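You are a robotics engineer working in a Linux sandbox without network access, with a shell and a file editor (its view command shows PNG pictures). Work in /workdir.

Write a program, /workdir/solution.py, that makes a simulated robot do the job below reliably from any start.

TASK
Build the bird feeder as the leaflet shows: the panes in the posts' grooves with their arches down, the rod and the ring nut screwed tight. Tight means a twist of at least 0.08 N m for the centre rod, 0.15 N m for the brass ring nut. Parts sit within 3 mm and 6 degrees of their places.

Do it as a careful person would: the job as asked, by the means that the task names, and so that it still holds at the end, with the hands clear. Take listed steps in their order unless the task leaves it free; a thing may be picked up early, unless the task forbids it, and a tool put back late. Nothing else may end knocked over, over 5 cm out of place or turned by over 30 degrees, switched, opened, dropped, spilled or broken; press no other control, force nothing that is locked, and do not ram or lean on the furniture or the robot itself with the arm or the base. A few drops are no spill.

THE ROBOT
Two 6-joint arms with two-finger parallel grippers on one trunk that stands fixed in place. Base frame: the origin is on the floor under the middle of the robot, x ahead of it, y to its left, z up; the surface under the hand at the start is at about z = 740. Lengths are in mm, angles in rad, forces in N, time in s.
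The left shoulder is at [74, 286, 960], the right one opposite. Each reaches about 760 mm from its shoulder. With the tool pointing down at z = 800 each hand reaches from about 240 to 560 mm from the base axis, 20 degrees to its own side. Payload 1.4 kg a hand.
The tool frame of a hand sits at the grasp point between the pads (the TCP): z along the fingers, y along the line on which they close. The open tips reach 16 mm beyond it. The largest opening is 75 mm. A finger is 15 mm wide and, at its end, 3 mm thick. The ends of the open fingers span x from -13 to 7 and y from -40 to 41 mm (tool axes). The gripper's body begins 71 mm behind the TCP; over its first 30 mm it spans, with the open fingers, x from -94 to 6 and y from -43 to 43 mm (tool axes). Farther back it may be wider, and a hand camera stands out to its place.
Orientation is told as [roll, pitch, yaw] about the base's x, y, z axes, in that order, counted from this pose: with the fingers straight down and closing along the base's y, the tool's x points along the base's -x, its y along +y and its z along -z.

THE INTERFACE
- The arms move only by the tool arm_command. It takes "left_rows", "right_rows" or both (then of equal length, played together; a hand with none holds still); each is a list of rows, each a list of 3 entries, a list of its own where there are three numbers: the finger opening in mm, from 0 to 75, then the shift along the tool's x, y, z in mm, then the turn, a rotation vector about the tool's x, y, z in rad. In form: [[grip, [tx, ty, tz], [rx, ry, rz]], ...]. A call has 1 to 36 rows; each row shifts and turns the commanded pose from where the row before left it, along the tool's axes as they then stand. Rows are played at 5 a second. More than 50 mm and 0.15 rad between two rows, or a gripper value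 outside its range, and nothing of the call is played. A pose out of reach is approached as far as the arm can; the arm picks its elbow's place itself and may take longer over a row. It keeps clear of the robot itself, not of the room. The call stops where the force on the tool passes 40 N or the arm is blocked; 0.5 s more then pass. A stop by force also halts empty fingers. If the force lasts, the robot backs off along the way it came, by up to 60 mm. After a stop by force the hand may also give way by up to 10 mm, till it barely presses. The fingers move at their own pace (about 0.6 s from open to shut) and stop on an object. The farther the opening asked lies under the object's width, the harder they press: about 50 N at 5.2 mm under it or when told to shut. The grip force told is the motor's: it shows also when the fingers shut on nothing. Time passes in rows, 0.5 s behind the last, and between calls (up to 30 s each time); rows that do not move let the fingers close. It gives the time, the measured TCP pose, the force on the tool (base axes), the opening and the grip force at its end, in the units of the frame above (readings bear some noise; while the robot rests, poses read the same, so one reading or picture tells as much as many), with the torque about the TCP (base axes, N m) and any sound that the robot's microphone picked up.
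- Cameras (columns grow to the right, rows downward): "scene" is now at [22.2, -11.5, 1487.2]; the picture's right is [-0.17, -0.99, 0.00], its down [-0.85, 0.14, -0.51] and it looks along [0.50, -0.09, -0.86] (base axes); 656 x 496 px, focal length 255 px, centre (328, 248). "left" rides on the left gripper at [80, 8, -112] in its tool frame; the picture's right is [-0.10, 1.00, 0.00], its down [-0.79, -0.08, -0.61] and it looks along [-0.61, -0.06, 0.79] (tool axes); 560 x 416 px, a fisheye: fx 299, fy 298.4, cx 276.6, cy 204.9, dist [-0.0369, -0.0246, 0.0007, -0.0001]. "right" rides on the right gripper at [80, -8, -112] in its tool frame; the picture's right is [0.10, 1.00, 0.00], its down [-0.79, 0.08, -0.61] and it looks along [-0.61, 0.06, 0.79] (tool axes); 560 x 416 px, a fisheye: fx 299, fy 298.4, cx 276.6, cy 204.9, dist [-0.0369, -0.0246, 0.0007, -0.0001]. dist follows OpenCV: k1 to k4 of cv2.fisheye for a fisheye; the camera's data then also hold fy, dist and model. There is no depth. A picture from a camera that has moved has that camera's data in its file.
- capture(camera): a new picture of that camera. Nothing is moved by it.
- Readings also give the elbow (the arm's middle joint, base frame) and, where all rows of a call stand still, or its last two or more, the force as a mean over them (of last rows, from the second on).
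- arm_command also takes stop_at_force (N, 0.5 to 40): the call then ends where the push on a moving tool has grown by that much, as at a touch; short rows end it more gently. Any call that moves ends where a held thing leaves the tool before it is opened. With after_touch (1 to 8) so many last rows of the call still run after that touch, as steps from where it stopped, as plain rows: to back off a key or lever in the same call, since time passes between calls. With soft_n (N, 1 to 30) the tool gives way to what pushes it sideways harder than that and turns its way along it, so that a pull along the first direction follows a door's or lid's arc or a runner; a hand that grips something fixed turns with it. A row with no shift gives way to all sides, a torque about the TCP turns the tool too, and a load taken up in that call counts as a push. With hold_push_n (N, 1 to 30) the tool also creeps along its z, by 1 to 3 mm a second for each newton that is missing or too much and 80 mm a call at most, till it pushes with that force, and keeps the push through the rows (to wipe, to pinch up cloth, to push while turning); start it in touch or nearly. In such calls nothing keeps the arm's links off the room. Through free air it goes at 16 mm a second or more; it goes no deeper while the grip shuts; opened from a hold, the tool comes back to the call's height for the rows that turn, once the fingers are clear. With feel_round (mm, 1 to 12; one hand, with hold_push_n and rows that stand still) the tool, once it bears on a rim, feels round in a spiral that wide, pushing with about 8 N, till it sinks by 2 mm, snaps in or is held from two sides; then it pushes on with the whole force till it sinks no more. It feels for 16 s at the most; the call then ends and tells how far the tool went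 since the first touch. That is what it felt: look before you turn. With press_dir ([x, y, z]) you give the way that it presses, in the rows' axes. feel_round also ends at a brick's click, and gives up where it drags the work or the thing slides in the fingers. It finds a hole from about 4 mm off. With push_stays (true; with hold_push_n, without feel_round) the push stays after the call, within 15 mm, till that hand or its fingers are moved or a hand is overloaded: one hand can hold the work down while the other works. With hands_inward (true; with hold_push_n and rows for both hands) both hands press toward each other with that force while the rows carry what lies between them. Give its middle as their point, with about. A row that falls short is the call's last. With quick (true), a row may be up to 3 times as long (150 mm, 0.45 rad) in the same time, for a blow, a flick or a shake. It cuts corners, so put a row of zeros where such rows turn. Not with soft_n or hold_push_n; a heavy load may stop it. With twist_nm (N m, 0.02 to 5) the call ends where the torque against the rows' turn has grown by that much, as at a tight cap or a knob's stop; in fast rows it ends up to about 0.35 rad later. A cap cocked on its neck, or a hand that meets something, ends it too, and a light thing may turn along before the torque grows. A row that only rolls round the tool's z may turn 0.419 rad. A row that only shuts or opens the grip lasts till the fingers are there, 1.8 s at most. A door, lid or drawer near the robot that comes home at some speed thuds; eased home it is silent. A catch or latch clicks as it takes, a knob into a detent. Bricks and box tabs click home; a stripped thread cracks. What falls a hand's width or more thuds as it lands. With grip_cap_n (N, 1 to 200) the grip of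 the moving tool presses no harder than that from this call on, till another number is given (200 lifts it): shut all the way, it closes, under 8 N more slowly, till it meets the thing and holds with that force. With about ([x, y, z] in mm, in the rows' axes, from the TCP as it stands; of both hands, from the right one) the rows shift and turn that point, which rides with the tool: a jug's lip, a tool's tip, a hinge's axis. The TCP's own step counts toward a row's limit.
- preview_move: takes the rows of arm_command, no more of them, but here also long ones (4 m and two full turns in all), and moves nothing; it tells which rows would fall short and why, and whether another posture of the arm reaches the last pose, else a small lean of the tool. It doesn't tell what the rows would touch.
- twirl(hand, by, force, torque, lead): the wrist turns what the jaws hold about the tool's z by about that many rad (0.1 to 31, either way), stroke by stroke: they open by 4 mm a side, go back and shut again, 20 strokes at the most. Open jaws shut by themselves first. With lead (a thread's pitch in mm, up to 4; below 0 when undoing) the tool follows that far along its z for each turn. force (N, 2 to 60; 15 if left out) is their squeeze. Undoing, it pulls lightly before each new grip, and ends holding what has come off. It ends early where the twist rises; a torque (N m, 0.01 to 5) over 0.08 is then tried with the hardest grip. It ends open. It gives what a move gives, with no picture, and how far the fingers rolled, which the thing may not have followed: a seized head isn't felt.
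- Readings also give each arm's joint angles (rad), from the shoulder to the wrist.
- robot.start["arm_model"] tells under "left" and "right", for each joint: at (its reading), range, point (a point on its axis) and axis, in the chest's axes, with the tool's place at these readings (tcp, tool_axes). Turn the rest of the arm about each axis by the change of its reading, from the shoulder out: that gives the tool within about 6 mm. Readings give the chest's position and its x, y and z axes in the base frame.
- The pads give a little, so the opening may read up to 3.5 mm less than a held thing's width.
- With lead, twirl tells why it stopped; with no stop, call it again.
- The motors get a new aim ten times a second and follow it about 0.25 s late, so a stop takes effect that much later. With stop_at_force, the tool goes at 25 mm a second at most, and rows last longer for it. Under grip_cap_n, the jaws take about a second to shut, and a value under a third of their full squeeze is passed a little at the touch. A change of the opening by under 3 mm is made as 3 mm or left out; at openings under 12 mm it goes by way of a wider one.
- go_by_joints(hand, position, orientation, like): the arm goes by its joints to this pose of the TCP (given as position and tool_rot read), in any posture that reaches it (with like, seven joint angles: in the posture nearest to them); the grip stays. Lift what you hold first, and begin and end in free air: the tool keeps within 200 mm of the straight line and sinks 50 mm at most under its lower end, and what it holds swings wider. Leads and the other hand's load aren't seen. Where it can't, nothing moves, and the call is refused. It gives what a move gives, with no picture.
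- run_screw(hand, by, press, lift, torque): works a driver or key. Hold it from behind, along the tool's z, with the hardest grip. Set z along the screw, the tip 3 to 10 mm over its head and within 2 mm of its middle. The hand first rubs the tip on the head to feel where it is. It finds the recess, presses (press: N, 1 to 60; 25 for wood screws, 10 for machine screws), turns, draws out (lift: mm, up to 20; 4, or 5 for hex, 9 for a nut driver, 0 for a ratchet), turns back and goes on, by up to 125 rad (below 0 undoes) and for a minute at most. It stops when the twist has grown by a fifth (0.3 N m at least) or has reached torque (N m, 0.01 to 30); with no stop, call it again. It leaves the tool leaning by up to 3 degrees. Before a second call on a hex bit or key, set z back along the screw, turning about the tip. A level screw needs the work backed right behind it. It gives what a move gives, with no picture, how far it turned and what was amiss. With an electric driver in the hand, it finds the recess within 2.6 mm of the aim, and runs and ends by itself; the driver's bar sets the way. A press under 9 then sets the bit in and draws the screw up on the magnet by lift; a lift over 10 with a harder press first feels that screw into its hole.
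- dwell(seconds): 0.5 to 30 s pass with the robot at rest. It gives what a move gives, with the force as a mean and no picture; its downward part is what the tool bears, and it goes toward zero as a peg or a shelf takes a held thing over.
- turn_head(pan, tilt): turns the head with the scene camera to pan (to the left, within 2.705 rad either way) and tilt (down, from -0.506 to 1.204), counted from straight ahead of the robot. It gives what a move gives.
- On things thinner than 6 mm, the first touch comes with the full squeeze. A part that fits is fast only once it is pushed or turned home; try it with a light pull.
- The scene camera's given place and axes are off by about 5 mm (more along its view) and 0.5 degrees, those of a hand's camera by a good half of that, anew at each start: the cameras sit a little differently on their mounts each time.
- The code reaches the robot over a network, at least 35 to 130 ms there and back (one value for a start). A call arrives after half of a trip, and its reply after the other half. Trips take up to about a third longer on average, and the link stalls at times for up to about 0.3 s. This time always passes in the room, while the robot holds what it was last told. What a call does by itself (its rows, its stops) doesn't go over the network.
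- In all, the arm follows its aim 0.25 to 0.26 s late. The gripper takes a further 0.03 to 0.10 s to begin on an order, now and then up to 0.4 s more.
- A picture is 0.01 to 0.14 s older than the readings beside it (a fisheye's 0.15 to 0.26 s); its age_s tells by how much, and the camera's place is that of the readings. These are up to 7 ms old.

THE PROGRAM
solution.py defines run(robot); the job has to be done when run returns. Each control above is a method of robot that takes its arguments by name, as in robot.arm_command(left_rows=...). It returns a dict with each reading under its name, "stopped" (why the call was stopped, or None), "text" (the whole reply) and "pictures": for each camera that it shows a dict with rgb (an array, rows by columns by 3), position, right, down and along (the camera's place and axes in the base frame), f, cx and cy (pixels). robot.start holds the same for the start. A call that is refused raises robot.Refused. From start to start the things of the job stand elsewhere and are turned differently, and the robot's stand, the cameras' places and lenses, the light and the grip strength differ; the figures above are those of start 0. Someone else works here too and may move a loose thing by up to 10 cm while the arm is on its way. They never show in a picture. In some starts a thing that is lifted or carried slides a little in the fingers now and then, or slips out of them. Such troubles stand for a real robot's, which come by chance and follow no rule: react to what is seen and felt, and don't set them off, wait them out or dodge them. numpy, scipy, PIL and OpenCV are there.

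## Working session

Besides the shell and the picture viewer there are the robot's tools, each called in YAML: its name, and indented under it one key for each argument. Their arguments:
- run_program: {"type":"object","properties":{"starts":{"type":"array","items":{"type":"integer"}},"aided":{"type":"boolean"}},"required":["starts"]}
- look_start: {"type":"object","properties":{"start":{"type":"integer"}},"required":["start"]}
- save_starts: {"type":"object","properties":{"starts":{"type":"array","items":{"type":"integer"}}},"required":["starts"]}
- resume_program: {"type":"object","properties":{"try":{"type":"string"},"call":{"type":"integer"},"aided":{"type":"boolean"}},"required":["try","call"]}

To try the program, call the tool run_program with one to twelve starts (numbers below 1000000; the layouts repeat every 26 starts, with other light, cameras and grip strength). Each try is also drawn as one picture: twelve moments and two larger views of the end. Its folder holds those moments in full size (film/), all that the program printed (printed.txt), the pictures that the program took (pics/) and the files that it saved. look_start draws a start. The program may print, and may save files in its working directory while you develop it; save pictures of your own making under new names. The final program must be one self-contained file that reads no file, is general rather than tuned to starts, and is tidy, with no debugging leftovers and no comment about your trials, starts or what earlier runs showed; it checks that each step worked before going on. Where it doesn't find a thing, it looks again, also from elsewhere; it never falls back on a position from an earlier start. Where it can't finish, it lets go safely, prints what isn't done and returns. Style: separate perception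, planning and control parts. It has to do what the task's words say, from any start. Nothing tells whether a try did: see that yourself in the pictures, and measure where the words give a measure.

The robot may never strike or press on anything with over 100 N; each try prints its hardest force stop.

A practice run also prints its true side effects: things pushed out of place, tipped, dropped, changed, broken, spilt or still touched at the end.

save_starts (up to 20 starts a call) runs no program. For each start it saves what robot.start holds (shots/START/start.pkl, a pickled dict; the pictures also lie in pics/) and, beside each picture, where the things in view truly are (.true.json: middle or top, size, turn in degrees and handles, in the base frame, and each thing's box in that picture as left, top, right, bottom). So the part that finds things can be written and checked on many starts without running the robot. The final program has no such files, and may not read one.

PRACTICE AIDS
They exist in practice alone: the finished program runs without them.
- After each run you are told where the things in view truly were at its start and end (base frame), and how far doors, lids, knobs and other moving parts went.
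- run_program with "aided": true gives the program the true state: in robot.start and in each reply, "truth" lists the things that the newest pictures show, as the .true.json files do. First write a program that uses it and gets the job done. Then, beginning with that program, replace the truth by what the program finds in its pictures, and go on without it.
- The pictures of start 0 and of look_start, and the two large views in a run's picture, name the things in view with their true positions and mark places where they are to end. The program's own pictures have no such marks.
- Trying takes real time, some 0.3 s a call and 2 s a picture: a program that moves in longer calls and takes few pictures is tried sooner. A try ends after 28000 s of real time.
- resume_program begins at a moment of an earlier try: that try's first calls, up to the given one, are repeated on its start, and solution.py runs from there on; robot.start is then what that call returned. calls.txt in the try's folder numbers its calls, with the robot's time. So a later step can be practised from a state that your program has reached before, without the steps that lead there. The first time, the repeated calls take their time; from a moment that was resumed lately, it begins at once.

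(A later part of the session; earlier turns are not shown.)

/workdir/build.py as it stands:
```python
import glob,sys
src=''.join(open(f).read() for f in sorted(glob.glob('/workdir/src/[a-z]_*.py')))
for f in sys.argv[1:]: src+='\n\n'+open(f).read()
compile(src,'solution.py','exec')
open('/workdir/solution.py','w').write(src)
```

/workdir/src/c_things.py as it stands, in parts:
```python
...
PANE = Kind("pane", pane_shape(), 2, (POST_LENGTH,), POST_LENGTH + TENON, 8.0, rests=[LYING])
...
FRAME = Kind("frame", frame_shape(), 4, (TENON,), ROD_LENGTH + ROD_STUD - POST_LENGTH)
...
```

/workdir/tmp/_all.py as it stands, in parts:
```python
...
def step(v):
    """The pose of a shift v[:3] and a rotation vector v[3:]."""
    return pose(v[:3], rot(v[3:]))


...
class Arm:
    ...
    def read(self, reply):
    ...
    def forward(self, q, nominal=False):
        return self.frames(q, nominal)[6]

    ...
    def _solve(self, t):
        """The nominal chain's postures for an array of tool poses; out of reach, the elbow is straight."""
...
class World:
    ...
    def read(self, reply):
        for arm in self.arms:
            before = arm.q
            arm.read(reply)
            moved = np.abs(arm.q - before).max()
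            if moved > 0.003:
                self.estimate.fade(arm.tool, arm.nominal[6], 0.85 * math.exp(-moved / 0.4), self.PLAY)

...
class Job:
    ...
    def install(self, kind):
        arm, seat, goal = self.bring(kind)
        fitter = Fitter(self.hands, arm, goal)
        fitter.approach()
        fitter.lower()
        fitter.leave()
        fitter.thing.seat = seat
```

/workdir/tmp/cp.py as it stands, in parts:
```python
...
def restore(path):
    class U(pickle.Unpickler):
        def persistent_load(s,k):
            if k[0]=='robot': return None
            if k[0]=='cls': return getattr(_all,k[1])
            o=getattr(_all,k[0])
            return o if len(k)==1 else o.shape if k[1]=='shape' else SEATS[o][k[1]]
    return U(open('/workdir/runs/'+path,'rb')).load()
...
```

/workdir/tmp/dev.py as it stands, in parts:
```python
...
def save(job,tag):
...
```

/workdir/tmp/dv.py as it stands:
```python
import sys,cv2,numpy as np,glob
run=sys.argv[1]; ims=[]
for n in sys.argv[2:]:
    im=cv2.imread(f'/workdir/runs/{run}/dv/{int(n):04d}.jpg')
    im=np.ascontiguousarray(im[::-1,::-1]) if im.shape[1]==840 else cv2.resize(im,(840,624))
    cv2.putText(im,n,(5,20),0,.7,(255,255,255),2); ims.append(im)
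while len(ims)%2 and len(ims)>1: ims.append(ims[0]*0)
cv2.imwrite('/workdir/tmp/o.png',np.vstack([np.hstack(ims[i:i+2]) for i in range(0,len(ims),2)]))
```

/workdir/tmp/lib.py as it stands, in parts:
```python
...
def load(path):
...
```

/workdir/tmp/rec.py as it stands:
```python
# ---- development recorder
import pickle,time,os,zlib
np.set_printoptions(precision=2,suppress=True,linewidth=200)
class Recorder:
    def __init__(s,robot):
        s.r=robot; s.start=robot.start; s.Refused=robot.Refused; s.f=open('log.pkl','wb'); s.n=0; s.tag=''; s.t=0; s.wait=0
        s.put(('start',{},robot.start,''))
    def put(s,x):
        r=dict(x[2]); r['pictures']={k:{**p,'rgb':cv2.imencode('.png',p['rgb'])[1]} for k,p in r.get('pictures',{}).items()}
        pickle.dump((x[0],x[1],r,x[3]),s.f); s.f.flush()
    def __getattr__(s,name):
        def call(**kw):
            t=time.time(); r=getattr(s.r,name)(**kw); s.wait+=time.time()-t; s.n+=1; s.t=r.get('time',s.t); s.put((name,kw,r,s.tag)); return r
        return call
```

```bash
cd /workdir; grep -v "fit \(base\|post rack\|pane rack\|perch block\|rod block\)" runs/014_start0/dev.txt | cut -c1-150 | sed 's/ eff.*//' | head -220
```

```text
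 293    0.0  install cone
 293    0.0   bring cone
 293    0.0    find cone right
 295  621.3      fit cone n89 sh0.83 su0 d[ 1.   0.7 -0.1][-1. -0.  0.]
 295  621.3      fit cone n79 sh0.32 su6 d[-5.2  0.9 -0.2][57. 14. -5.]
 295  621.3      fit cone n89 sh0.83 su0 d[ 1.   0.7 -0.1][-1. -0.  0.]
 295  621.3    take right[-3. -3. 40.]z[ 0.4   0.4  -0.83] cone
 295  621.3     close_on right[-3. -3. 40.]z[ 0.4   0.4  -0.83] cone
 297  628.8       fit cone n77 sh0.66 su7 d[-1.1  0.3  0.4][ 3.  1. -0.]
 298  630.3       glide off [1.9 6.5 1.3] [10.  2.  8.]
 299  631.7       glide off [2.4 5.9 0.9] [6. 4. 7.]
 300  632.8       grip (0, 200.0) right tcp[ 282.  -476.8  781.3] gap24.8
 301  634.1      glide off [ 1.9  2.3 -0.4] [-3. -2.  0.]
 302  634.1      fit cone n70 sh0.79 su1 d[0.1 0.5 0.8][ 8.  5. -3.]
 302  634.1   approach
 304  648.5    sight
 305  648.5      fit cone n70 sh0.51 su0 d[0.1 0.  0. ][-1.  1.  0.]
 305  648.5     -> True err [ -2.7   1.5 198.5] [-5. -1.  6.]
 305  648.5    -> None err [ -2.7   1.5 198.5] [-5. -1.  6.]
 305  648.5   lower
 305  648.5    get_past 161.00
 306  650.6      glide off [1.2 1.5 1.4] [ 7. -0. -5.]
 307  651.7      glide off [0.3 2.6 1.4] [3. 1. 4.]
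 308  652.7      glide off [1.1 1.3 1.2] [ 4.  1. -1.]
 309  653.8      glide off [0.9 1.8 0.5] [6. 0. 0.]
 310  655.2      glide off [-0.4  1.4 -0.5] [ 3. -3.  2.]
 310  655.2     -> None err [ -1.4   0.5 153.4] [4. 1. 2.]
 311  659.7     glide off [-0.1  0.9  1.1] [-1.  1. -1.]
 311  659.7    -> None err [-0.8  0.3 16.1] [-1. -0. -1.]
 311  659.7   leave
 311  659.7    let_go right 25.80
 312  660.8      grip (33.8,) right tcp[327.3  33.6 820.7] gap33.7
 313  662.2      glide off [2.  2.7 2.8] [ 3. -4.  5.]
 314  662.2     fit cone n29 sh0.58 su0 d[ 0.1 -0.1 -0. ][ 9. -7.  0.]
 314  662.2    -> True err [ 0.1 -0.1 -0. ] [ 9. -7. -0.]
 314  662.2  CHECKPOINT cone
 314  662.2  install cup
 314  662.2   bring cup
 314  662.2    take left[ 1.  3. 32.]z[-0.05 -0.19 -0.98] cup
 316  672.6     close_on left[ 1.  3. 32.]z[-0.05 -0.19 -0.98] cup
 318  676.1       fit cup n94 sh0.70 su2 d[-1.7 -0.8  0.5][-1. -1. -0.]
 319  677.6       glide off [0.  1.1 0.6] [-3.  1. -1.]
 320  679.0       glide off [0.6 0.6 2.6] [-3. -0. -1.]
 321  680.5       grip (0, 20.0) left tcp[445.5 244.9 774.6] gap35.0
 322  681.7      glide off [-0.6  0.   0.9] [ 0.  2. -0.]
 323  681.7      fit cup n73 sh0.70 su0 d[-0.4 -0.4  0.1][-8. 10.  2.]
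 323  681.7   approach
 324  689.5    sight
 325  689.5      fit cup n73 sh0.42 su0 d[0.1 0.1 0.1][1. 0. 0.]
 325  689.5     -> True err [ 0.4  1.7 21.5] [ 8. -1. -0.]
 325  689.5    -> None err [ 0.4  1.7 21.5] [ 8. -1. -0.]
 325  689.5   lower
 325  689.5    get_past 10.00
 326  691.0      glide off [-0.9  0.4 -0.5] [ 2.  2. -1.]
 327  692.0      glide off [ 1.8 -0.8  0.2] [-5. -1.  1.]
 328  693.0      glide off [-0.6 -0.6  0.6] [-1.  2. -1.]
 329  694.1      glide off [0.5 0.9 0.1] [-0.  3.  1.]
 330  695.6      glide off [-0.7  0.1  1.9] [-2. -1. -1.]
 330  695.6     -> None err [-0.6  0.1  4.9] [-2. -1. -1.]
 331  696.6     glide off [0.3 0.4 0.6] [-1.  0.  1.]
 331  696.6    -> None err [ 0.3  0.4 -1.4] [-1.  0.  1.]
 331  696.6   leave
 331  696.6    let_go left 36.00
 332  697.7      grip (44.0,) left tcp[325.3 -45.3 786.7] gap43.9
 333  699.1      glide off [0.7 0.4 1.3] [-2. -3. -0.]
 334  699.1     fit cup n71 sh0.77 su4 d[ 0.2  1.2 -0.5][ 0. -1.  0.]
 334  699.1    -> True err [ 0.2  1.2 -0.4] [ 0. -1. -0.]
 334  699.1  CHECKPOINT cup
 334  699.1  install cup
 334  699.1   bring cup
 334  699.1    find cup left
 336  702.3      fit cup n94 sh0.66 su0 d[-0.7  0.   0.2][ 0. -1. -0.]
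 336  702.3      fit cup n60 sh0.64 su7 d[ 2.5 -0.  -1.1][  45. -102.   -2.]
 336  702.3      fit cup n94 sh0.66 su0 d[-0.7  0.   0.2][ 0. -1. -0.]
 336  702.3    take left[-8.  2. 28.]z[ 0.81 -0.22 -0.54] cup
 336  702.3     close_on left[-8.  2. 28.]z[ 0.81 -0.22 -0.54] cup
 338  706.6       fit cup n57 sh0.75 su7 d[-1.3  0.2  1.4][ 0. -1.  0.]
 339  708.2       glide off [1.  1.4 2.9] [-3. -2.  3.]
 340  709.6       glide off [0.6 1.4 2.8] [-5. -1.  4.]
 341  711.2       grip (0, 20.0) left tcp[686.2  39.4 770.4] gap34.7
 342  712.5      glide off [-2.3  2.  -4.1] [ 5. 14.  0.]
 343  712.5      fit cup n41 sh0.67 su3 d[-0.   0.1  1.5][-10. -41.   1.]
 343  712.5   approach
 344  719.5    sight
 345  719.5      fit cup n29 sh0.43 su1 d[ 0.1 -0.3 -0.1][-0.  5. -1.]
 345  719.5     -> True err [-0.6 -0.2 22.1] [ 1. 16.  5.]
 345  719.5    -> None err [-0.6 -0.2 22.1] [ 1. 16.  5.]
 345  719.5   lower
 345  719.5    get_past 10.00
 346  721.0      glide off [-0.   0.8  0.2] [ 3.  4. -1.]
 347  722.0      glide off [-0.9  0.1 -0.4] [ 1.  3. -0.]
 348  723.1      glide off [ 1.2 -0.4  0.2] [-3. -5.  2.]
 349  724.1      glide off [ 0.5  0.  -0.3] [-0. -3. -2.]
 350  725.6      glide off [-0.7 -0.2  0.6] [-1. -0. -1.]
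 350  725.6     -> None err [ 0.  -0.7  3.6] [ 0. -1. -1.]
 351  726.6     glide off [0.1 0.2 0.5] [-1.  2. -0.]
 351  726.6    -> None err [-0.2  0.1 -1.5] [-2. -1. -0.]
 351  726.6   leave
 351  726.6    let_go left 35.70
 352  727.6      grip (43.7,) left tcp[327.4 122.1 783.1] gap43.9
 353  729.1      glide off [0.3 0.3 1.9] [-1.  1. -4.]
 354  729.1     fit cup n24 sh0.73 su4 d[-0.7  0.2 -1.3][2. 8. 0.]
 354  729.1    -> True err [-0.4  0.1 -0.5] [2. 8. 0.]
 354  729.1  CHECKPOINT cup
 354  729.1  install post
 354  729.1   bring post
 354  729.1    take right[ 0.  2. 86.]z[ 0. -0. -1.] post
 355  735.0     close_on right[ 0.  2. 86.]z[ 0. -0. -1.] post
 357  738.7       fit post n133 sh0.75 su0 d[0.  0.4 0.1][-2. -0. -7.]
 358  740.2       glide off [-0.1  2.1  1. ] [  7. -10.   0.]
 359  741.6       glide off [0.9 1.1 0.9] [ 6. -9. -4.]
 360  742.9       grip (0, 200.0) right tcp[ 412.6 -262.7  841.7] gap15.3
 361  744.3      glide off [1.2 0.2 1. ] [  4. -12.  -2.]
 362  744.3      fit post n99 sh0.82 su1 d[-1.3  0.1 -0.5][-1. 16. 15.]
 362  744.3   approach
 363  750.4    sight
 364  750.4      fit post n99 sh0.83 su2 d[ 0.2 -0.1 -0.3][ 2. -1.  1.]
 364  750.4     -> True err [ 2.6 -1.6 24.9] [-3. -5.  2.]
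 364  750.4    -> None err [ 2.6 -1.6 24.9] [-3. -5.  2.]
 364  750.4   lower
 364  750.4    get_past 10.00
 365  752.1      glide off [ 0.3  0.6 -1.5] [ 3.  1. -4.]
 366  753.1      glide off [0.9 0.8 0.9] [ 1. -3. -5.]
 367  754.2      glide off [1.3 1.1 0.8] [ 3. -5. -5.]
 368  755.2      glide off [0.9 0.2 0.2] [ 1. -3. -6.]
 369  756.7      glide off [0.  0.9 1.5] [ 1. -3. -5.]
 369  756.7     -> None err [ 1.  -0.3  4.5] [-3. -1. -5.]
 370  757.7     glide off [ 0.5 -0.6  1.4] [ 0. -2. -3.]
 370  757.7    -> None err [-0.6 -0.7 -0.6] [-2. -0. -3.]
 370  757.7   leave
 370  757.7    let_go right 16.30
 371  758.8      grip (24.3,) right tcp[370.  -11.9 850.2] gap24.5
 372  760.2      glide off [ 1.1 -0.4 -0.9] [ 4. -5. -1.]
 373  760.2     fit post n133 sh0.75 su2 d[ 0.7 -0.5  0.2][-3. -1. 12.]
 373  760.2    -> True err [ 0.6 -0.5  0.2] [-3. -1. 11.]
 373  760.2  CHECKPOINT post
 373  760.2  install post
 373  760.2   bring post
 373  760.2    take right[ 1.  0. 87.]z[ 0.39  0.   -0.92] post
 373  760.2     close_on right[ 1.  0. 87.]z[ 0.39  0.   -0.92] post
 375  765.9       fit post n22 sh0.61 su0 d[-0.   0.1 -0.1][ 2. -9. -6.]
 376  767.4       glide off [-0.3 -0.1  0.1] [ 1. -5. -4.]
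 377  768.8       glide off [-0.4 -0.3 -0.4] [ 0. -6. -1.]
 378  770.2       grip (0, 200.0) right tcp[ 460.3 -262.8  841.7] gap15.3
 379  771.7      glide off [ 0.2 -1.4 -1.4] [ 0.  0. -4.]
 380  771.7      fit post n33 sh0.38 su2 d[1.1 1.3 0. ][ 15.   1. -30.]
 380  771.7   approach
 382  784.4    sight
 383  784.4      fit post n32 sh0.46 su1 d[ 1.2  0.8 -0.3][12. -4.  3.]
 383  784.4     -> True err [ 1.7  2.6 22.4] [16. -6. -2.]
 383  784.4    -> None err [ 1.7  2.6 22.4] [16. -6. -2.]
 383  784.4   lower
 383  784.4    get_past 10.00
 384  786.0      glide off [-0.1 -0.5 -1.4] [ 1. -3.  1.]
 385  787.4      glide off [-0.4  0.  -0.9] [-0. -2. -1.]
 385  787.4     -> None err [-0.2  0.   2.1] [-0. -2. -1.]
 386  788.5     glide off [ 0.4 -0.1  1.9] [-0. -4.  0.]
 386  788.5    -> None err [ 0.7 -0.2 -0.1] [-0. -4.  0.]
 386  788.5   leave
 386  788.5    let_go right 16.30
 387  789.5      grip (24.3,) right tcp[281.9 -11.1 850.2] gap24.1
 388  791.0      glide off [-0.8 -0.8  0.1] [ 1. -4.  3.]
 389  791.0     fit post n28 sh0.68 su1 d[-0.3  0.4 -0. ][ 1. -6.  2.]
 389  791.0    -> True err [-0.3  0.4 -0. ] [ 1. -6.  2.]
 389  791.0  CHECKPOINT post
 389  791.0  install post
 389  791.0   bring post
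 389  791.0    take right[ 2.  0. 86.]z[-0.  0. -1.] post
 389  791.0     close_on right[ 2.  0. 86.]z[-0.  0. -1.] post
 392  802.3       fit post n133 sh0.78 su1 d[-0.   0.4  0.3][ 2.  6. -7.]
 393  803.8       glide off [1.1 0.1 0.2] [ 5. -2. -3.]
 394  805.3       glide off [0.9 0.1 0.5] [ 5. -4. -3.]
 395  806.3       grip (0, 200.0) right tcp[ 507.  -261.8  841.5] gap15.3
 396  807.8      glide off [-0.   0.6 -0.7] [2. 2. 0.]
 397  807.8      fit post n96 sh0.77 su0 d[0.5 0.6 0.2][  6.  -2. -17.]
 397  807.8   approach
 399  817.8    sight
 400  817.8      fit post n96 sh0.76 su2 d[-0.  -0.2 -0.1][-1. -1.  8.]
 400  817.8     -> True err [-0.   0.4 20.5] [ 2. -2.  8.]
 400  817.8    -> None err [-0.   0.4 20.5] [ 2. -2.  8.]
 400  817.8   lower
 400  817.8    get_past 10.00
 401  819.5      glide off [0.3 0.3 0.8] [1. 2. 6.]
 402  821.0      glide off [-0.3  0.4  1.3] [-1.  1.  2.]
 402  821.0     -> None err [-0.3 -0.3  4.3] [-1. -1.  2.]
 403  822.0     glide off [ 1.1 -0.5  1.9] [ 1.  2. -1.]
 403  822.0    -> None err [ 0.4  0.9 -0.1] [-2.  1. -1.]
 403  822.0   leave
 403  822.0    let_go right 16.30
 404  823.1      grip (24.3,) right tcp[281.9  76.4 848.5] gap24.1
 405  824.5      glide off [ 2.1 -0.2 -1.1] [-1. -2. -1.]
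 406  824.5     fit post n123 sh0.81 su1 d[ 0.4  0.2 -0.1][-3.  1. 12.]
 406  824.5    -> True err [ 0.4  0.2 -0.1] [-3.  1. 12.]
 406  824.5  CHECKPOINT post
 406  824.5  install post
 406  824.5   bring post
 406  824.5    take right[ 0.  2. 86.]z[ 0.   -0.2  -0.98] post
 406  824.5     close_on right[ 0.  2. 86.]z[ 0.   -0.2  -0.98] post
 408  831.1       fit post n128 sh0.83 su0 d[-0.1  0.1 -0.1][-2. -1. -0.]
 409  832.5       glide off [ 0.9 -0.9 -0.2] [-1. -2.  2.]
 410  834.0       glide off [1.2 1.5 1. ] [ 4. -1.  2.]
 411  835.0       grip (0, 200.0) right tcp[ 551.5 -262.8  842. ] gap15.3
 412  836.5      glide off [ 0.6 -1.8  0.5] [-0.  1. -4.]
 413  836.5      fit post n117 sh0.90 su1 d[-0.6 -0.8  1. ][-4.  6.  7.]
 413  836.5   approach
 414  844.6    sight
 415  844.6      fit post n117 sh0.87 su1 d[0.  0.1 0.3][-3. -0. -1.]
 415  844.6     -> True err [-0.3 -0.5 21.5] [-3. -2. -7.]
 415  844.6    -> None err [-0.3 -0.5 21.5] [-3. -2. -7.]
 415  844.6   lower
 415  844.6    get_past 10.00
 416  846.0      glide off [-0.8 -0.1 -1.1] [-4.  0.  6.]
 417  847.1      glide off [2.5 0.8 3. ] [ 8. -4. -2.]
 418  848.2      glide off [0.2 0.5 0.5] [ 3. -1.  0.]
 419  849.2      glide off [ 0.8 -1.   1. ] [-3. -0.  3.]
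 420  850.7      glide off [-0.3  1.2  4.7] [-0.  1.  5.]
 420  850.7     sight
 421  850.7       fit post n109 sh0.86 su0 d[0. 0. 0.][-1. -0. -2.]
 421  850.7      -> True err [-0.7 -0.2  7.7] [ 1. -1.  1.]
 422  851.9      glide off [-0.3  0.2  3.4] [ 4. -2.  2.]
```

View /workdir/runs/014_start0/film.png

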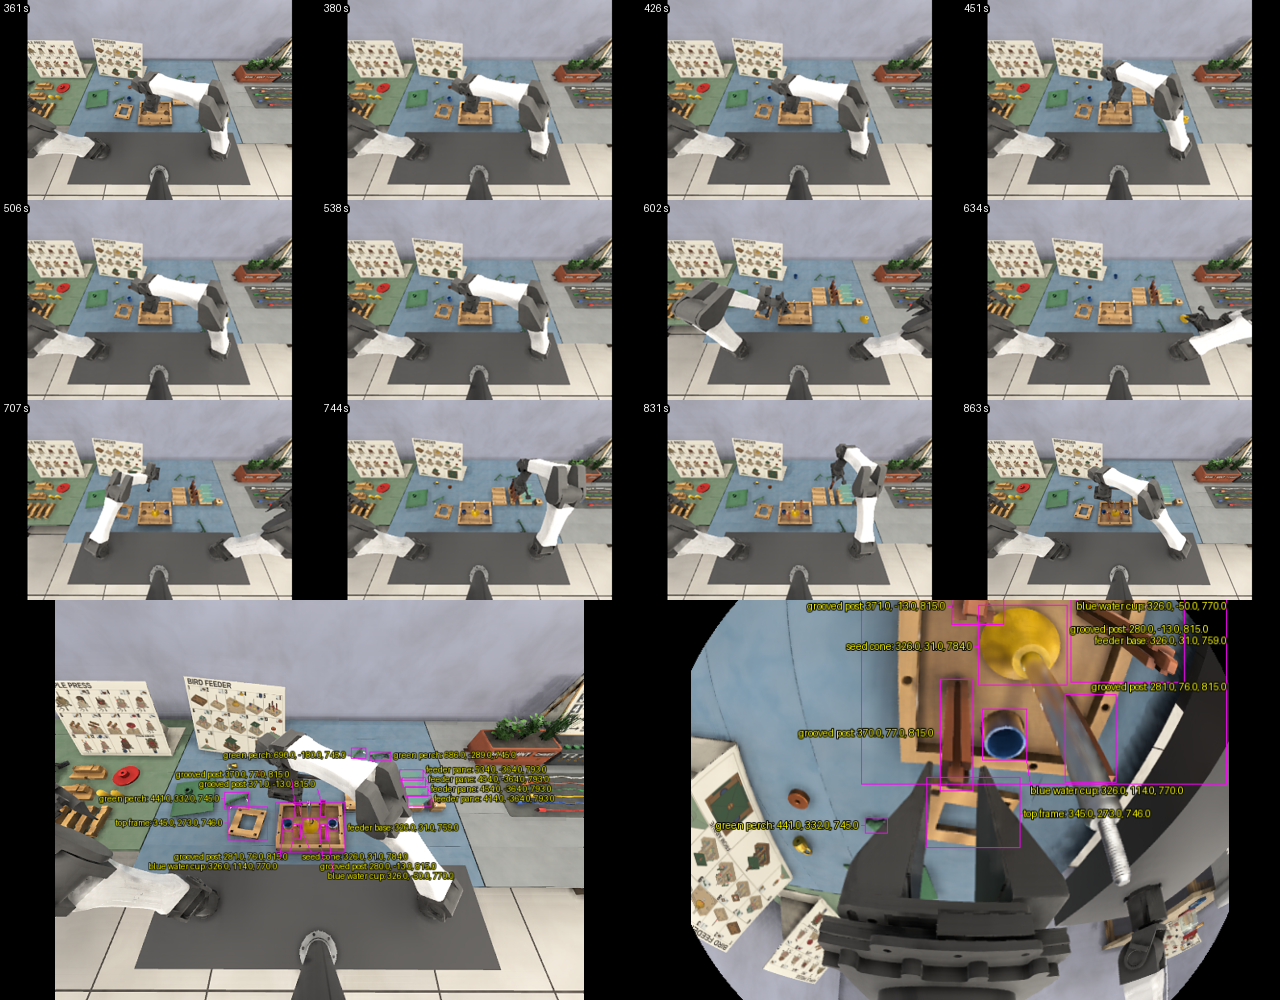

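```bash
cd /workdir; tail -22 runs/014_start0/dev.txt | cut -c1-140 | grep -v "fit base"; cat > tmp/lag.py <<'E'
from cp import *
job=restore('013_start0/cp0293.pkl'); W=job.world; arm=W.right
aim={a.name:a.forward(job.driver.aims[a],nominal=True) for a in W.arms}
for i,(n,kw,r,tag) in enumerate(load('014_start0')[:40]):
    if n!='arm_command': continue
    W.read(r)
    for a in W.arms:
        if a.name+'_rows' in kw:
            for g,t,w in kw[a.name+'_rows']: aim[a.name]=aim[a.name]@step(np.r_[t,w])
            print(i+293,a.name,len(kw[a.name+'_rows']),((a._solve(aim[a.name])-a.q)*1000).round(1),(aim[a.name][:3,3]-a.reading[:3,3]).round(1))
E
cd tmp; python3 lag.py
```

```text
 422  851.9      glide off [-0.3  0.2  3.4] [ 4. -2.  2.] eff [ 0.99  2.09  0.36 -0.49  0.24 -0.02]
 423  853.6      glide off [-0.3  1.4  5.9] [ 5. -5.  1.] eff [-3.49 -3.96 -4.12  1.09 -0.95 -0.04]
 423  853.6     sight
 424  853.6       fit post n110 sh0.83 su0 d[0.  0.  0.1][ 0. -0. -1.]
 424  853.6      -> True err [-0.2 -1.4  8.8] [-5.  5.  0.]
 425  854.9      glide off [-0.2  1.4  3.1] [ 3. -3.  2.] eff [-3.76 -4.74 -2.3   1.23 -0.94 -0.03]
 426  855.9      glide off [1.  0.  0.4] [ 1. -2. -2.] eff [-1.48 -2.1  -1.64  0.54 -0.37 -0.02]
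 427  857.0      glide off [-0.9  0.7  1.6] [-0. -1.  4.] eff [-3.27 -3.79 -2.05  1.02 -0.82 -0.05]
 428  858.0      glide off [ 0.9 -0.   1.6] [ 2. -2.  1.] eff [-1.47 -2.13 -2.09  0.57 -0.4  -0.04]
 429  859.5      glide off [0.2 0.5 1.1] [ 1. -2.  3.] eff [-1.8  -1.42 -1.77  0.43 -0.43 -0.05]
 429  859.5     -> None err [ 1.  -0.6  4.1] [-1.  2.  3.]
 430  860.5     glide off [ 0.3 -0.   2.9] [-0. -1. -0.] eff [-4.73 -6.36 -3.72  1.67 -1.25 -0.05]
 430  860.5    -> None err [-0.3  0.   0.9] [ 0.  1. -0.]
 430  860.5   leave
 430  860.5    let_go right 16.30
 431  861.5      grip (24.3,) right tcp[371.2  77.9 849.7] gap24.1 eff[-2.02 -3.09 -2.31  0.83 -0.55 -0.03] F 0.1
 432  863.0      glide off [-0.4  0.4 -0. ] [-1.  1. -1.] eff [-3.63 -5.42 -1.06  1.32 -0.92  0.  ]
 433  863.0     fit post n128 sh0.85 su1 d[ 0.5 -0.6  0.2][-7.  1.  5.]
 433  863.0    -> True err [ 0.4 -0.6  0.1] [-7.  0.  5.]
 433  863.0  CHECKPOINT post
294 right 15 [-11.8  11.6   3.5  -4.1   8.6 -15.3] [-4.4 -3.8 -3.8]
296 right 26 [-13.7  12.3 -11.1   0.9   3.6  -4.9] [-2.8 -4.7 -2.2]
298 right 3 [-11.5  12.7 -11.4  -2.6   1.9  -6.1] [-1.8 -4.8 -2.4]
299 right 4 [-13.8  12.9 -10.6   1.7  -0.7 -10.3] [-2.3 -4.  -2.1]
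300 right 1 [-13.8  12.9 -13.6   8.7   4.3  -8.3] [-2.9 -4.1 -2. ]
301 right 3 [-11.4   0.1 -13.8  17.4   3.7  -9.2] [-2.1 -4.2  1.8]
303 right 36 [ -7.1 -10.9  16.5  -5.4   7.3 -11.4] [-0.5 -4.9  0.3]
304 right 24 [ -3.5 -13.5  20.6 -11.1   2.4   1.9] [ 0.5 -3.5  0.1]
306 right 6 [ -3.1  -6.5  26.2 -12.    5.6  -0.5] [ 0.3 -4.6 -3.7]
307 right 2 [ -0.4 -17.7  28.2 -13.5   5.5   4. ] [-0.8 -4.4  0.1]
308 right 2 [ -3.4 -16.   24.7 -11.9   5.4   3.8] [ 0.4 -4.7  0.4]
309 right 2 [  1.5 -16.2  22.1  -7.2   5.4   3.7] [-1.3 -3.7  1. ]
310 right 4 [-2.3 -4.4 13.5 -3.5  1.3  1.8] [-0.  -3.1 -1.7]
311 right 19 [ -0.9   0.   18.5 -18.7   0.3  -1.1] [-0.6 -2.9 -3.6]
312 right 1 [-0.9  0.  13.5 -8.7  0.3 -1.1] [-0.7 -3.  -2.8]
313 right 4 [  2.5 -10.   18.3  -7.7   0.8  10.6] [-1.9 -3.1 -0.3]
315 right 36 [ -5.9   6.8 -13.1   6.3   3.5  -3.4] [-1.1 -2.5  1.5]
316 right 3 [ -7.9   9.1 -15.7   6.5  -0.8  -4.1] [-0.8 -2.9  1.6]
317 left 14 [ 3.7  2.7  3.6 -3.3  0.7  2. ] [-1.1 -1.2 -1.8]
319 left 3 [ 7.3  6.7 -2.8 -3.5  6.   5.4] [ 0.5 -2.1 -1.9]
320 left 4 [  6.    9.8   1.4 -10.    5.4   4.3] [-0.2 -1.6 -3.9]
321 left 1 [  3.    6.8   4.4 -10.   -0.6   2.3] [-0.7 -1.3 -3.4]
322 left 3 [ 1.7 -2.8 -2.1 -2.3  0.   0.4] [ 1.7 -1.   1.5]
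324 left 34 [ 1.7 -1.8  0.7 -3.4 -0.2  2.4] [-0.2 -1.1  0.6]
326 left 3 [ 3.1  4.   0.5 -5.4 -1.7  2.4] [-1.1 -1.4 -1.8]
327 left 2 [ 1.1  2.1  2.4 -2.7  2.1  3.3] [-0.5  0.3 -1.4]
328 left 2 [ 3.2 -5.9  5.  -2.9  3.8  2.7] [-0.7 -0.4  1.3]
329 left 2 [ 1.2 -4.   2.8 -7.   3.9  4.8] [ 0.7 -1.   1.1]
330 left 4 [ 3.5 10.9 -1.8 -5.1  2.   3.1] [-1.  -0.8 -4.1]
331 left 2 [ 1.6  5.6  2.1 -5.5  2.1  3.3] [-0.6  0.1 -2.8]
332 left 1 [ 1.6  5.6 -2.9 -0.5  2.1  3.3] [-0.3 -0.3 -1.6]
```

```bash
cd /workdir; cat > tmp/x3.py <<'E'
def script(job,resumed):
    for kind in (PANE,PANE,PANE,PANE,FRAME):
        job.install(kind); save(job,kind.name)
E
echo "014_start0 433" > tmp/resume.txt; python3 build.py tmp/rec.py tmp/dev.py tmp/x3.py
```

```text
(no output)
```

resume_program:
  try: "014_start0"
  call: 433

```text
start 0: the program ran to its end; ended at 1023 s after 89 calls; force stops 0; side effects: feeder pane is still touched; picture: runs/015_start0/film.png
truly, at the start (base frame, mm): feeder base middle [517.0, 55.0, 759.0], turned -100.0 degrees; seed cone middle [285.0, -484.0, 759.0], turned 143.0 degrees; grooved post middle [416.0, -266.0, 806.0], turned 90.0 degrees; feeder pane middle [414.0, -364.0, 793.0], turned -90.0 degrees; green perch middle [686.0, -289.0, 745.0], turned 102.0 degrees; grooved post middle [462.0, -266.0, 806.0], turned 90.0 degrees; feeder pane middle [454.0, -364.0, 793.0], turned -90.0 degrees; green perch middle [231.0, -294.0, 745.0], turned 18.0 degrees; grooved post middle [508.0, -266.0, 806.0], turned 90.0 degrees; feeder pane middle [494.0, -364.0, 793.0], turned -90.0 degrees; green perch middle [690.0, -180.0, 745.0], turned 140.0 degrees; grooved post middle [554.0, -266.0, 806.0], turned 90.0 degrees; feeder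 pane middle [534.0, -364.0, 793.0], turned -90.0 degrees; green perch middle [294.0, -57.0, 745.0], turned -169.0 degrees; top frame middle [324.0, 230.0, 746.0], turned 100.0 degrees; blue water cup middle [692.0, 36.0, 757.0], turned -84.0 degrees
truly, at the end (base frame, mm): feeder base middle [326.0, 31.0, 759.0], turned -90.0 degrees; seed cone middle [326.0, 31.0, 784.0], turned 83.0 degrees; grooved post middle [372.0, -13.0, 815.0], turned 90.0 degrees; feeder pane middle [297.0, 30.0, 810.0], turned 88.0 degrees; green perch middle [686.0, -289.0, 745.0], turned 102.0 degrees; grooved post middle [283.0, -71.0, 786.0], turned 1.0 degrees; feeder pane middle [324.0, 90.0, 812.0], turned 0.0 degrees; green perch middle [231.0, -294.0, 745.0], turned 18.0 degrees; grooved post middle [280.0, 91.0, 815.0], turned -90.0 degrees; feeder pane middle [327.0, -12.0, 826.0], turned 0.0 degrees; green perch middle [690.0, -180.0, 745.0], turned 140.0 degrees; grooved post middle [370.0, 91.0, 815.0], turned -180.0 degrees; feeder pane middle [534.0, -364.0, 793.0], turned -90.0 degrees; green perch middle [441.0, 332.0, 745.0], turned 120.0 degrees; top frame middle [345.0, 273.0, 746.0], turned 81.0 degrees; blue water cup middle [326.0, 114.0, 770.0], turned -159.0 degrees
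py", line 2390, in script
    job.install(kind); save(job,kind.name)
    ~~~~~~~~~~~^^^^^^
  File "solution.py", line 2310, in g
    try: r=f(self,*a,**k)
           ~^^^^^^^^^^^^^
  File "solution.py", line 2272, in install
    fitter.lower()
    ~~~~~~~~~~~~^^
  File "solution.py", line 2310, in g
    try: r=f(self,*a,**k)
           ~^^^^^^^^^^^^^
  File "solution.py", line 2180, in lower
    raise Trouble("the %s stays too high" % self.thing.name)
<run_path>.Trouble: the pane stays too high

calls 522 sim 1023 wait 234 cpu 5
```

```bash
cd /workdir; grep -v "fit \(post rack\|pane rack\|perch block\|rod block\)" runs/015_start0/dev.txt | cut -c1-150 | sed 's/ eff.*//' | head -150
```

```text
 433    0.0  install pane
 433    0.0   bring pane
 433    0.0    take right[19. -0. 96.]z[-0.56  0.   -0.83] pane
 433    0.0     close_on right[19. -0. 96.]z[-0.56  0.   -0.83] pane
 435  870.2       fit pane n76 sh0.85 su1 d[ 0.1  0.2 -0. ][-21.   8.  -2.]
 436  871.7       glide off [-0.6 -0.1  0.4] [5. 2. 0.]
 437  873.1       glide off [ 0.5 -0.1  1.8] [ 5. -1.  1.]
 438  874.1       grip (0, 200.0) right tcp[ 410.6 -342.5  841.8] gap2.0
 439  876.0      glide off [0.6 0.3 0.8] [0. 2. 5.]
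 440  876.0      fit pane n80 sh0.91 su1 d[-2.5  0.3  1.2][ 4. 20. -1.]
 440  876.0   approach
 442  886.1    sight
 443  886.1      fit base n96 sh0.94 su20 d[2.9 1.8 0.3][ 2. -3.  4.]
 443  886.1      fit pane n80 sh0.90 su4 d[ 0.2 -0.3 -0. ][-3. -2. -2.]
 443  886.1     -> True err [  2.2   1.6 122.7] [ 2. -5.  0.]
 443  886.1    -> None err [  2.2   1.6 122.7] [ 2. -5.  0.]
 443  886.1   lower
 443  886.1    get_past 100.00
 444  887.8      glide off [-1.6  0.9 -0.7] [ 1. -1. -2.]
 445  888.8      glide off [-0.4 -0.8 -0.9] [ 1.  1. -3.]
 446  889.9      glide off [-0.4 -0.8 -0.9] [ 1.  1. -3.]
 447  891.0      glide off [-1.  -0.4 -0.9] [ 1.  1. -1.]
 448  892.4      glide off [2.3 6.  7.7] [ 37. -12.   4.]
 448  892.4     sight
 449  892.4       fit base n96 sh0.90 su8 d[-0.9  0.2 -0.8][ 2.  1. -3.]
 449  892.4       fit pane n75 sh0.90 su2 d[ 0.  -0.2 -0. ][-1.  0. -1.]
 449  892.4      -> True err [-10.2   3.2 102.2] [12. 38.  6.]
 450  893.9      glide off [ 0.2  0.  -0. ] [-3.  3. -0.]
 451  895.4      glide off [-1.5  0.2  0.7] [-2.  2.  3.]
 451  895.4     -> None err [ 0.1 -1.8 93.7] [-2. -2.  3.]
 452  898.4     glide off [-0.3 -0.6 -0.2] [-6.  4. -1.]
 452  898.4    -> None err [ 1.2 -0.6  7.7] [-3. -6. -1.]
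 452  898.4   leave
 452  898.4    let_go right 3.00
 453  899.4      grip (11.0,) right tcp[280.1  15.2 870.3] gap11.2
 454  900.9      glide off [ 0.7 -0.2  1.6] [ 1. -1. -2.]
 455  900.9     fit base n135 sh0.95 su3 d[ 0.  -0.5 -0.1][ 1. -3. -2.]
 455  900.9     fit pane n18 sh0.75 su0 d[-0.  -0.1  0. ][7. 0. 4.]
 455  900.9    -> True err [-0.  -0.1  0. ] [7. 0. 4.]
 455  900.9  CHECKPOINT pane
 455  900.9  install pane
 455  900.9   bring pane
 455  900.9    take right[19. -0. 96.]z[-0.56  0.   -0.83] pane
 455  900.9     close_on right[19. -0. 96.]z[-0.56  0.   -0.83] pane
 457  908.0       fit pane n76 sh0.89 su2 d[ 0.2  0.5 -0.2][-21.   5.  -0.]
 458  909.5       glide off [-2.7  0.7 -1.1] [ 5.  6. -0.]
 459  911.0       glide off [-0.6  0.6  0.2] [ 5.  3. -0.]
 460  912.0       grip (0, 200.0) right tcp[ 450.  -342.4  839.4] gap2.0
 461  913.9      glide off [ 0.  -0.5 -1.6] [ 0. -2. -0.]
 462  913.9      fit pane n78 sh0.88 su1 d[-3.1 -0.2  1.6][-0. 27. -0.]
 462  913.9    hand_over right [ 0.34  0.2   2.09 -0.2   1.02 -0.88] left[-34.   0.  53.]z[1. 0. 0.]
 463  920.9     close_on left[-34.   0.  53.]z[1. 0. 0.] pane
 465  927.0       fit base n87 sh0.91 su4 d[-0.6 -0.3 -0.6][-2. -0. -1.]
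 465  927.0       fit pane n80 sh0.80 su2 d[ 0.5  0.1 -0.7][ 2. -6. -1.]
 466  928.5       glide off [-1.2 -0.8  1.3] [-2. -4. -3.]
 467  929.9       glide off [-0.9 -2.8  2.3] [-10.  -7.  -5.]
 468  931.0       grip (0, 200.0) left tcp[529.6 -27.9 933.2] gap2.0
 468  931.0     let_go right 3.00
 469  932.0       grip (11.0,) right tcp[502.2 -85.6 946.3] gap10.9
 470  933.5       glide off [-0.2 -0.6  1. ] [ 5.  1. -1.]
 471  933.5      fit base n97 sh0.90 su1 d[-0.3 -0.2 -0.3][-0. -0.  0.]
 471  933.5      fit pane n46 sh0.79 su1 d[-2.1  0.5 -1.9][ 9. 38. -0.]
 471  933.5    hand_over left [ 0.18 -0.01  2.4  -0.54  1.1  -1.43] right[19. -0. 96.]z[-0.56  0.   -0.83]
 473  942.7     close_on right[19. -0. 96.]z[-0.56  0.   -0.83] pane
 475  949.3       fit base n81 sh0.93 su16 d[-2.9 -1.5 -2.1][-4.  5.  3.]
 475  949.3       fit pane n102 sh0.73 su15 d[-0.6 -1.4  1.5][ -4.  -3. -10.]
 476  950.8       glide off [-0.8  0.5  1.7] [ 1.  1. -1.]
 477  952.2       glide off [-0.2  0.2  1.9] [ 3. -3. -2.]
 478  953.3       grip (0, 200.0) right tcp[ 520.7  121.2 1009.5] gap2.0
 478  953.3     let_go left 3.00
 479  954.3       grip (11.0,) left tcp[ 501.5  182.9 1013.1] gap11.2
 480  955.8       glide off [0.9 0.4 3.4] [ -2. -14.   2.]
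 481  955.8      fit base n78 sh0.93 su2 d[-0.7 -0.3 -0.3][-1.  1.  2.]
 481  955.8      fit pane n80 sh0.84 su1 d[ 1.  -0.4  0.4][ -7. -14.  -7.]
 481  955.8   approach
 484  970.4    sight
 485  970.4      fit base n115 sh0.90 su4 d[0.5 0.8 0.1][1. 1. 1.]
 485  970.4      fit pane n80 sh0.84 su2 d[0.3 0.  0.4][ 2. -5. -0.]
 485  970.4     -> True err [  1.7  -0.  123.6] [-0. -5. -2.]
 485  970.4    -> None err [  1.7  -0.  123.6] [-0. -5. -2.]
 485  970.4   lower
 485  970.4    get_past 100.00
 486  972.1      glide off [2.4 2.5 4.8] [ 14. -10.  -1.]
 487  973.2      glide off [-0.4  0.1 -0.1] [ 0.  0. -0.]
 488  974.6      glide off [3.  4.  4.6] [ 19. -12.  -3.]
 488  974.6     sight
 489  974.6       fit base n100 sh0.89 su3 d[-0.3 -0.8 -0.1][-0. -1. -0.]
 489  974.6       fit pane n68 sh0.82 su1 d[0.2 0.  0.1][ 1. -3. -1.]
 489  974.6      -> True err [-3.5 -6.2 98.1] [-17.   9.  -2.]
 490  976.0      glide off [-0.2 -0.4 -0.9] [-3.  4.  1.]
 491  977.1      glide off [-0.7  0.2 -0.8] [-3.  2.  2.]
 492  978.1      glide off [ 1.3 -1.2 -0.6] [-1. -2. -5.]
 493  979.1      glide off [-0.3 -0.3 -0.7] [-1.  4.  4.]
 494  980.6      glide off [1.9 2.9 4.9] [ 15. -13.   4.]
 494  980.6     sight
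 495  980.6       fit base n103 sh0.89 su3 d[-0.1  0.4 -0.3][0. 1. 2.]
 495  980.6       fit pane n68 sh0.86 su1 d[ 0.1  0.1 -0. ][ 1. -3. -0.]
 495  980.6      -> True err [-3.4 -4.3 98.4] [-15.  10.   1.]
 496  981.9      glide off [-0.1 -1.8 -3.3] [-7.  1.  1.]
 497  982.9      glide off [ 0.5 -0.3 -0.2] [-1. -2.  2.]
 498  984.0      glide off [ 0.5 -0.3 -0.2] [-1. -2.  2.]
 499  985.0      glide off [ 0.5 -0.3 -0.2] [-1. -2.  2.]
 500  986.5      glide off [2.8 2.5 5.4] [ 16. -15.   0.]
 500  986.5     sight
 501  986.5       fit base n104 sh0.89 su4 d[0.6 0.4 0.4][0. 0. 1.]
 501  986.5       fit pane n66 sh0.89 su1 d[ 0.2  0.  -0. ][ 1. -3. -1.]
 501  986.5      -> True err [-3.2 -3.  98.6] [-14.  12.  -2.]
 502  987.9      glide off [ 1.  -0.7 -1.4] [-3. -1.  1.]
 503  988.9      glide off [-0.1  0.4  1.5] [-1. -1.  2.]
 504  990.4      glide off [1.7 0.1 0.8] [3. 2. 2.]
 504  990.4     -> None err [-2.8 -0.4 93.7] [-3. -2.  2.]
 505  993.4     glide off [0.5 0.3 2.3] [2. 2. 1.]
 505  993.4    -> None err [-0.3 -0.5 10.3] [-2. -2.  1.]
 505  993.4   leave
 505  993.4    let_go right 3.00
 506  994.5      grip (11.0,) right tcp[307.3  79.  869.1] gap11.2
 507  995.9      glide off [ 1.3 -0.6  0.5] [ 2.  3. -0.]
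 508  995.9     fit base n109 sh0.83 su2 d[0.4 0.3 0.4][-0. -1. -1.]
 508  995.9     fit pane n17 sh0.74 su0 d[-0.  -0.1  0. ][ 6. -0.  0.]
 508  995.9    -> True err [-0.  -0.1  0. ] [6. 0. 0.]
 508  995.9  CHECKPOINT pane
 508  995.9  install pane
 508  995.9   bring pane
 508  995.9    take right[ 8. -0. 95.]z[-0.68  0.   -0.73] pane
 508  995.9     close_on right[ 8. -0. 95.]z[-0.68  0.   -0.73] pane
 510 1002.2       fit pane n71 sh0.89 su1 d[0.  0.2 0. ][-21.  -0.  -2.]
 511 1003.7       glide off [-0.4 -0.7 -0.7] [ 4.  4. -5.]
 512 1005.2       glide off [ 1.2 -0.9  2.2] [ 5. -3. -7.]
 513 1006.2       grip (0, 200.0) right tcp[ 491.5 -355.9  841.1] gap2.0
 514 1008.0      glide off [-0.3 -0.8 -0.6] [2. 4. 2.]
 515 1008.0      fit pane n78 sh0.88 su0 d[0. 0. 0.][-1.  2. -4.]
 515 1008.0   approach
 516 1014.6    sight
 517 1014.6      fit base n51 sh0.88 su1 d[-0.2 -0.4  0.1][-0.  0.  0.]
 517 1014.6      fit pane n79 sh0.83 su1 d[-0.4 -0.1  0.4][ 1.  6. -0.]
 517 1014.6     -> True err [ -0.8   1.6 123.1] [6. 7. 0.]
 517 1014.6    -> None err [ -0.8   1.6 123.1] [6. 7. 0.]
 517 1014.6   lower
 517 1014.6    get_past 100.00
 518 1016.4      glide off [ 0.3 -0.5 -0. ] [-4.  0.  1.]
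 519 1017.5      glide off [-0.7 -0.1  0.1] [ 4. -2.  2.]
 520 1018.5      glide off [ 0.3 -0.4  0.2] [ 3. -0. -4.]
 521 1020.0      glide off [ 0.2  0.  -1.6] [-1.  2.  2.]
 521 1020.0     -> None err [ 0.   0.1 91.4] [ 2. -2.  2.]
 522 1023.0     glide off [0.4 1.2 2.9] [ 4. -7. -2.]
 522 1023.0    TROUBLE the pane stays too high
 522 1023.0  Traceback (most recent call last):
  File "solution.py", line 2383, in run
    try: script(job,resumed)
         ~~~~~~^^^^^^^^^^^^^
```

View /workdir/runs/015_start0/film.png

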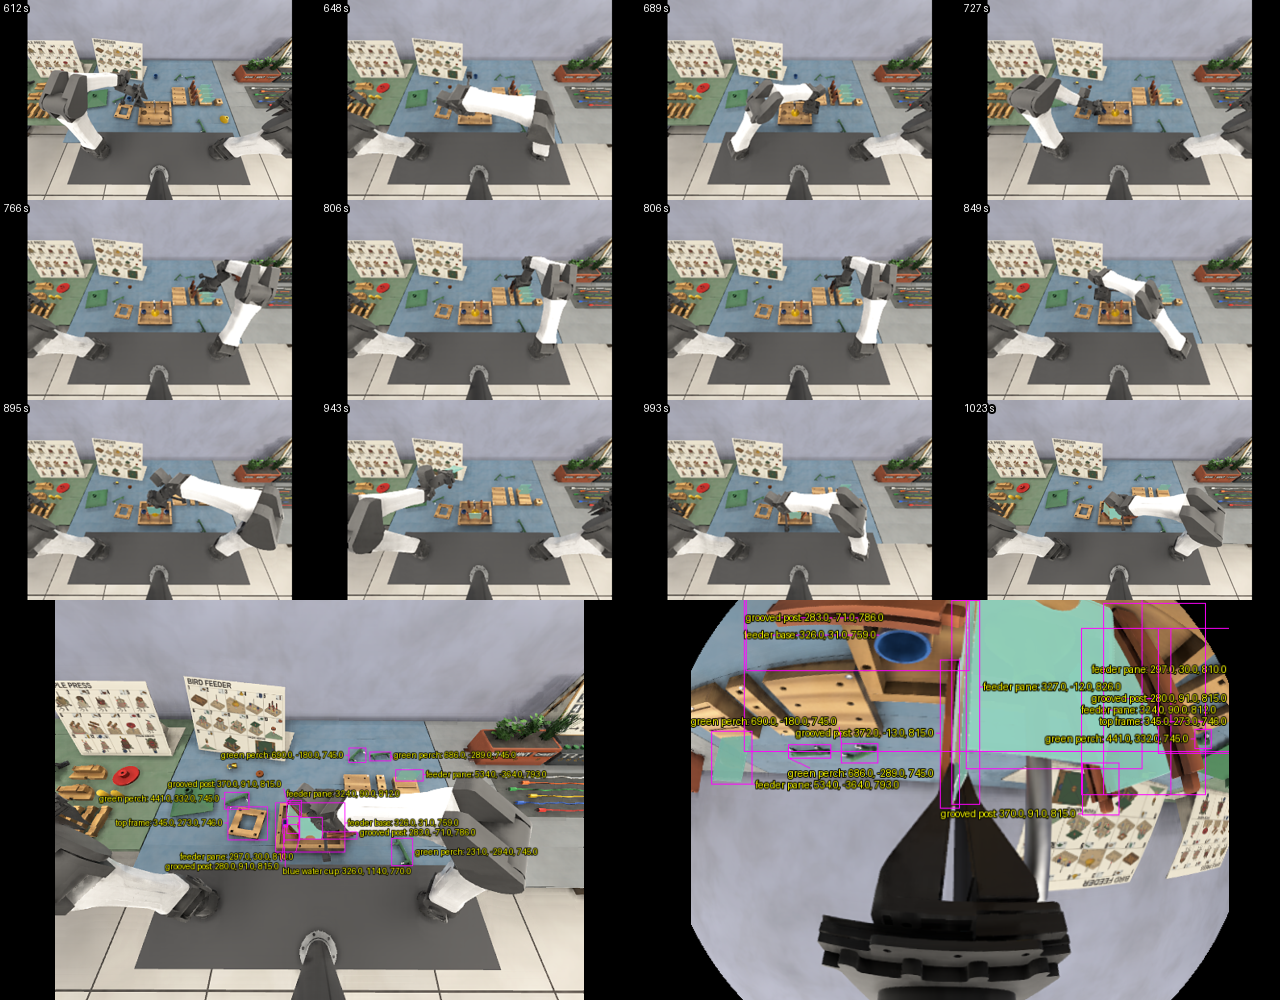

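```bash
cd /workdir; python3 tmp/dv.py 015_start0 440 443 449 455
```

```text
(no output)
```

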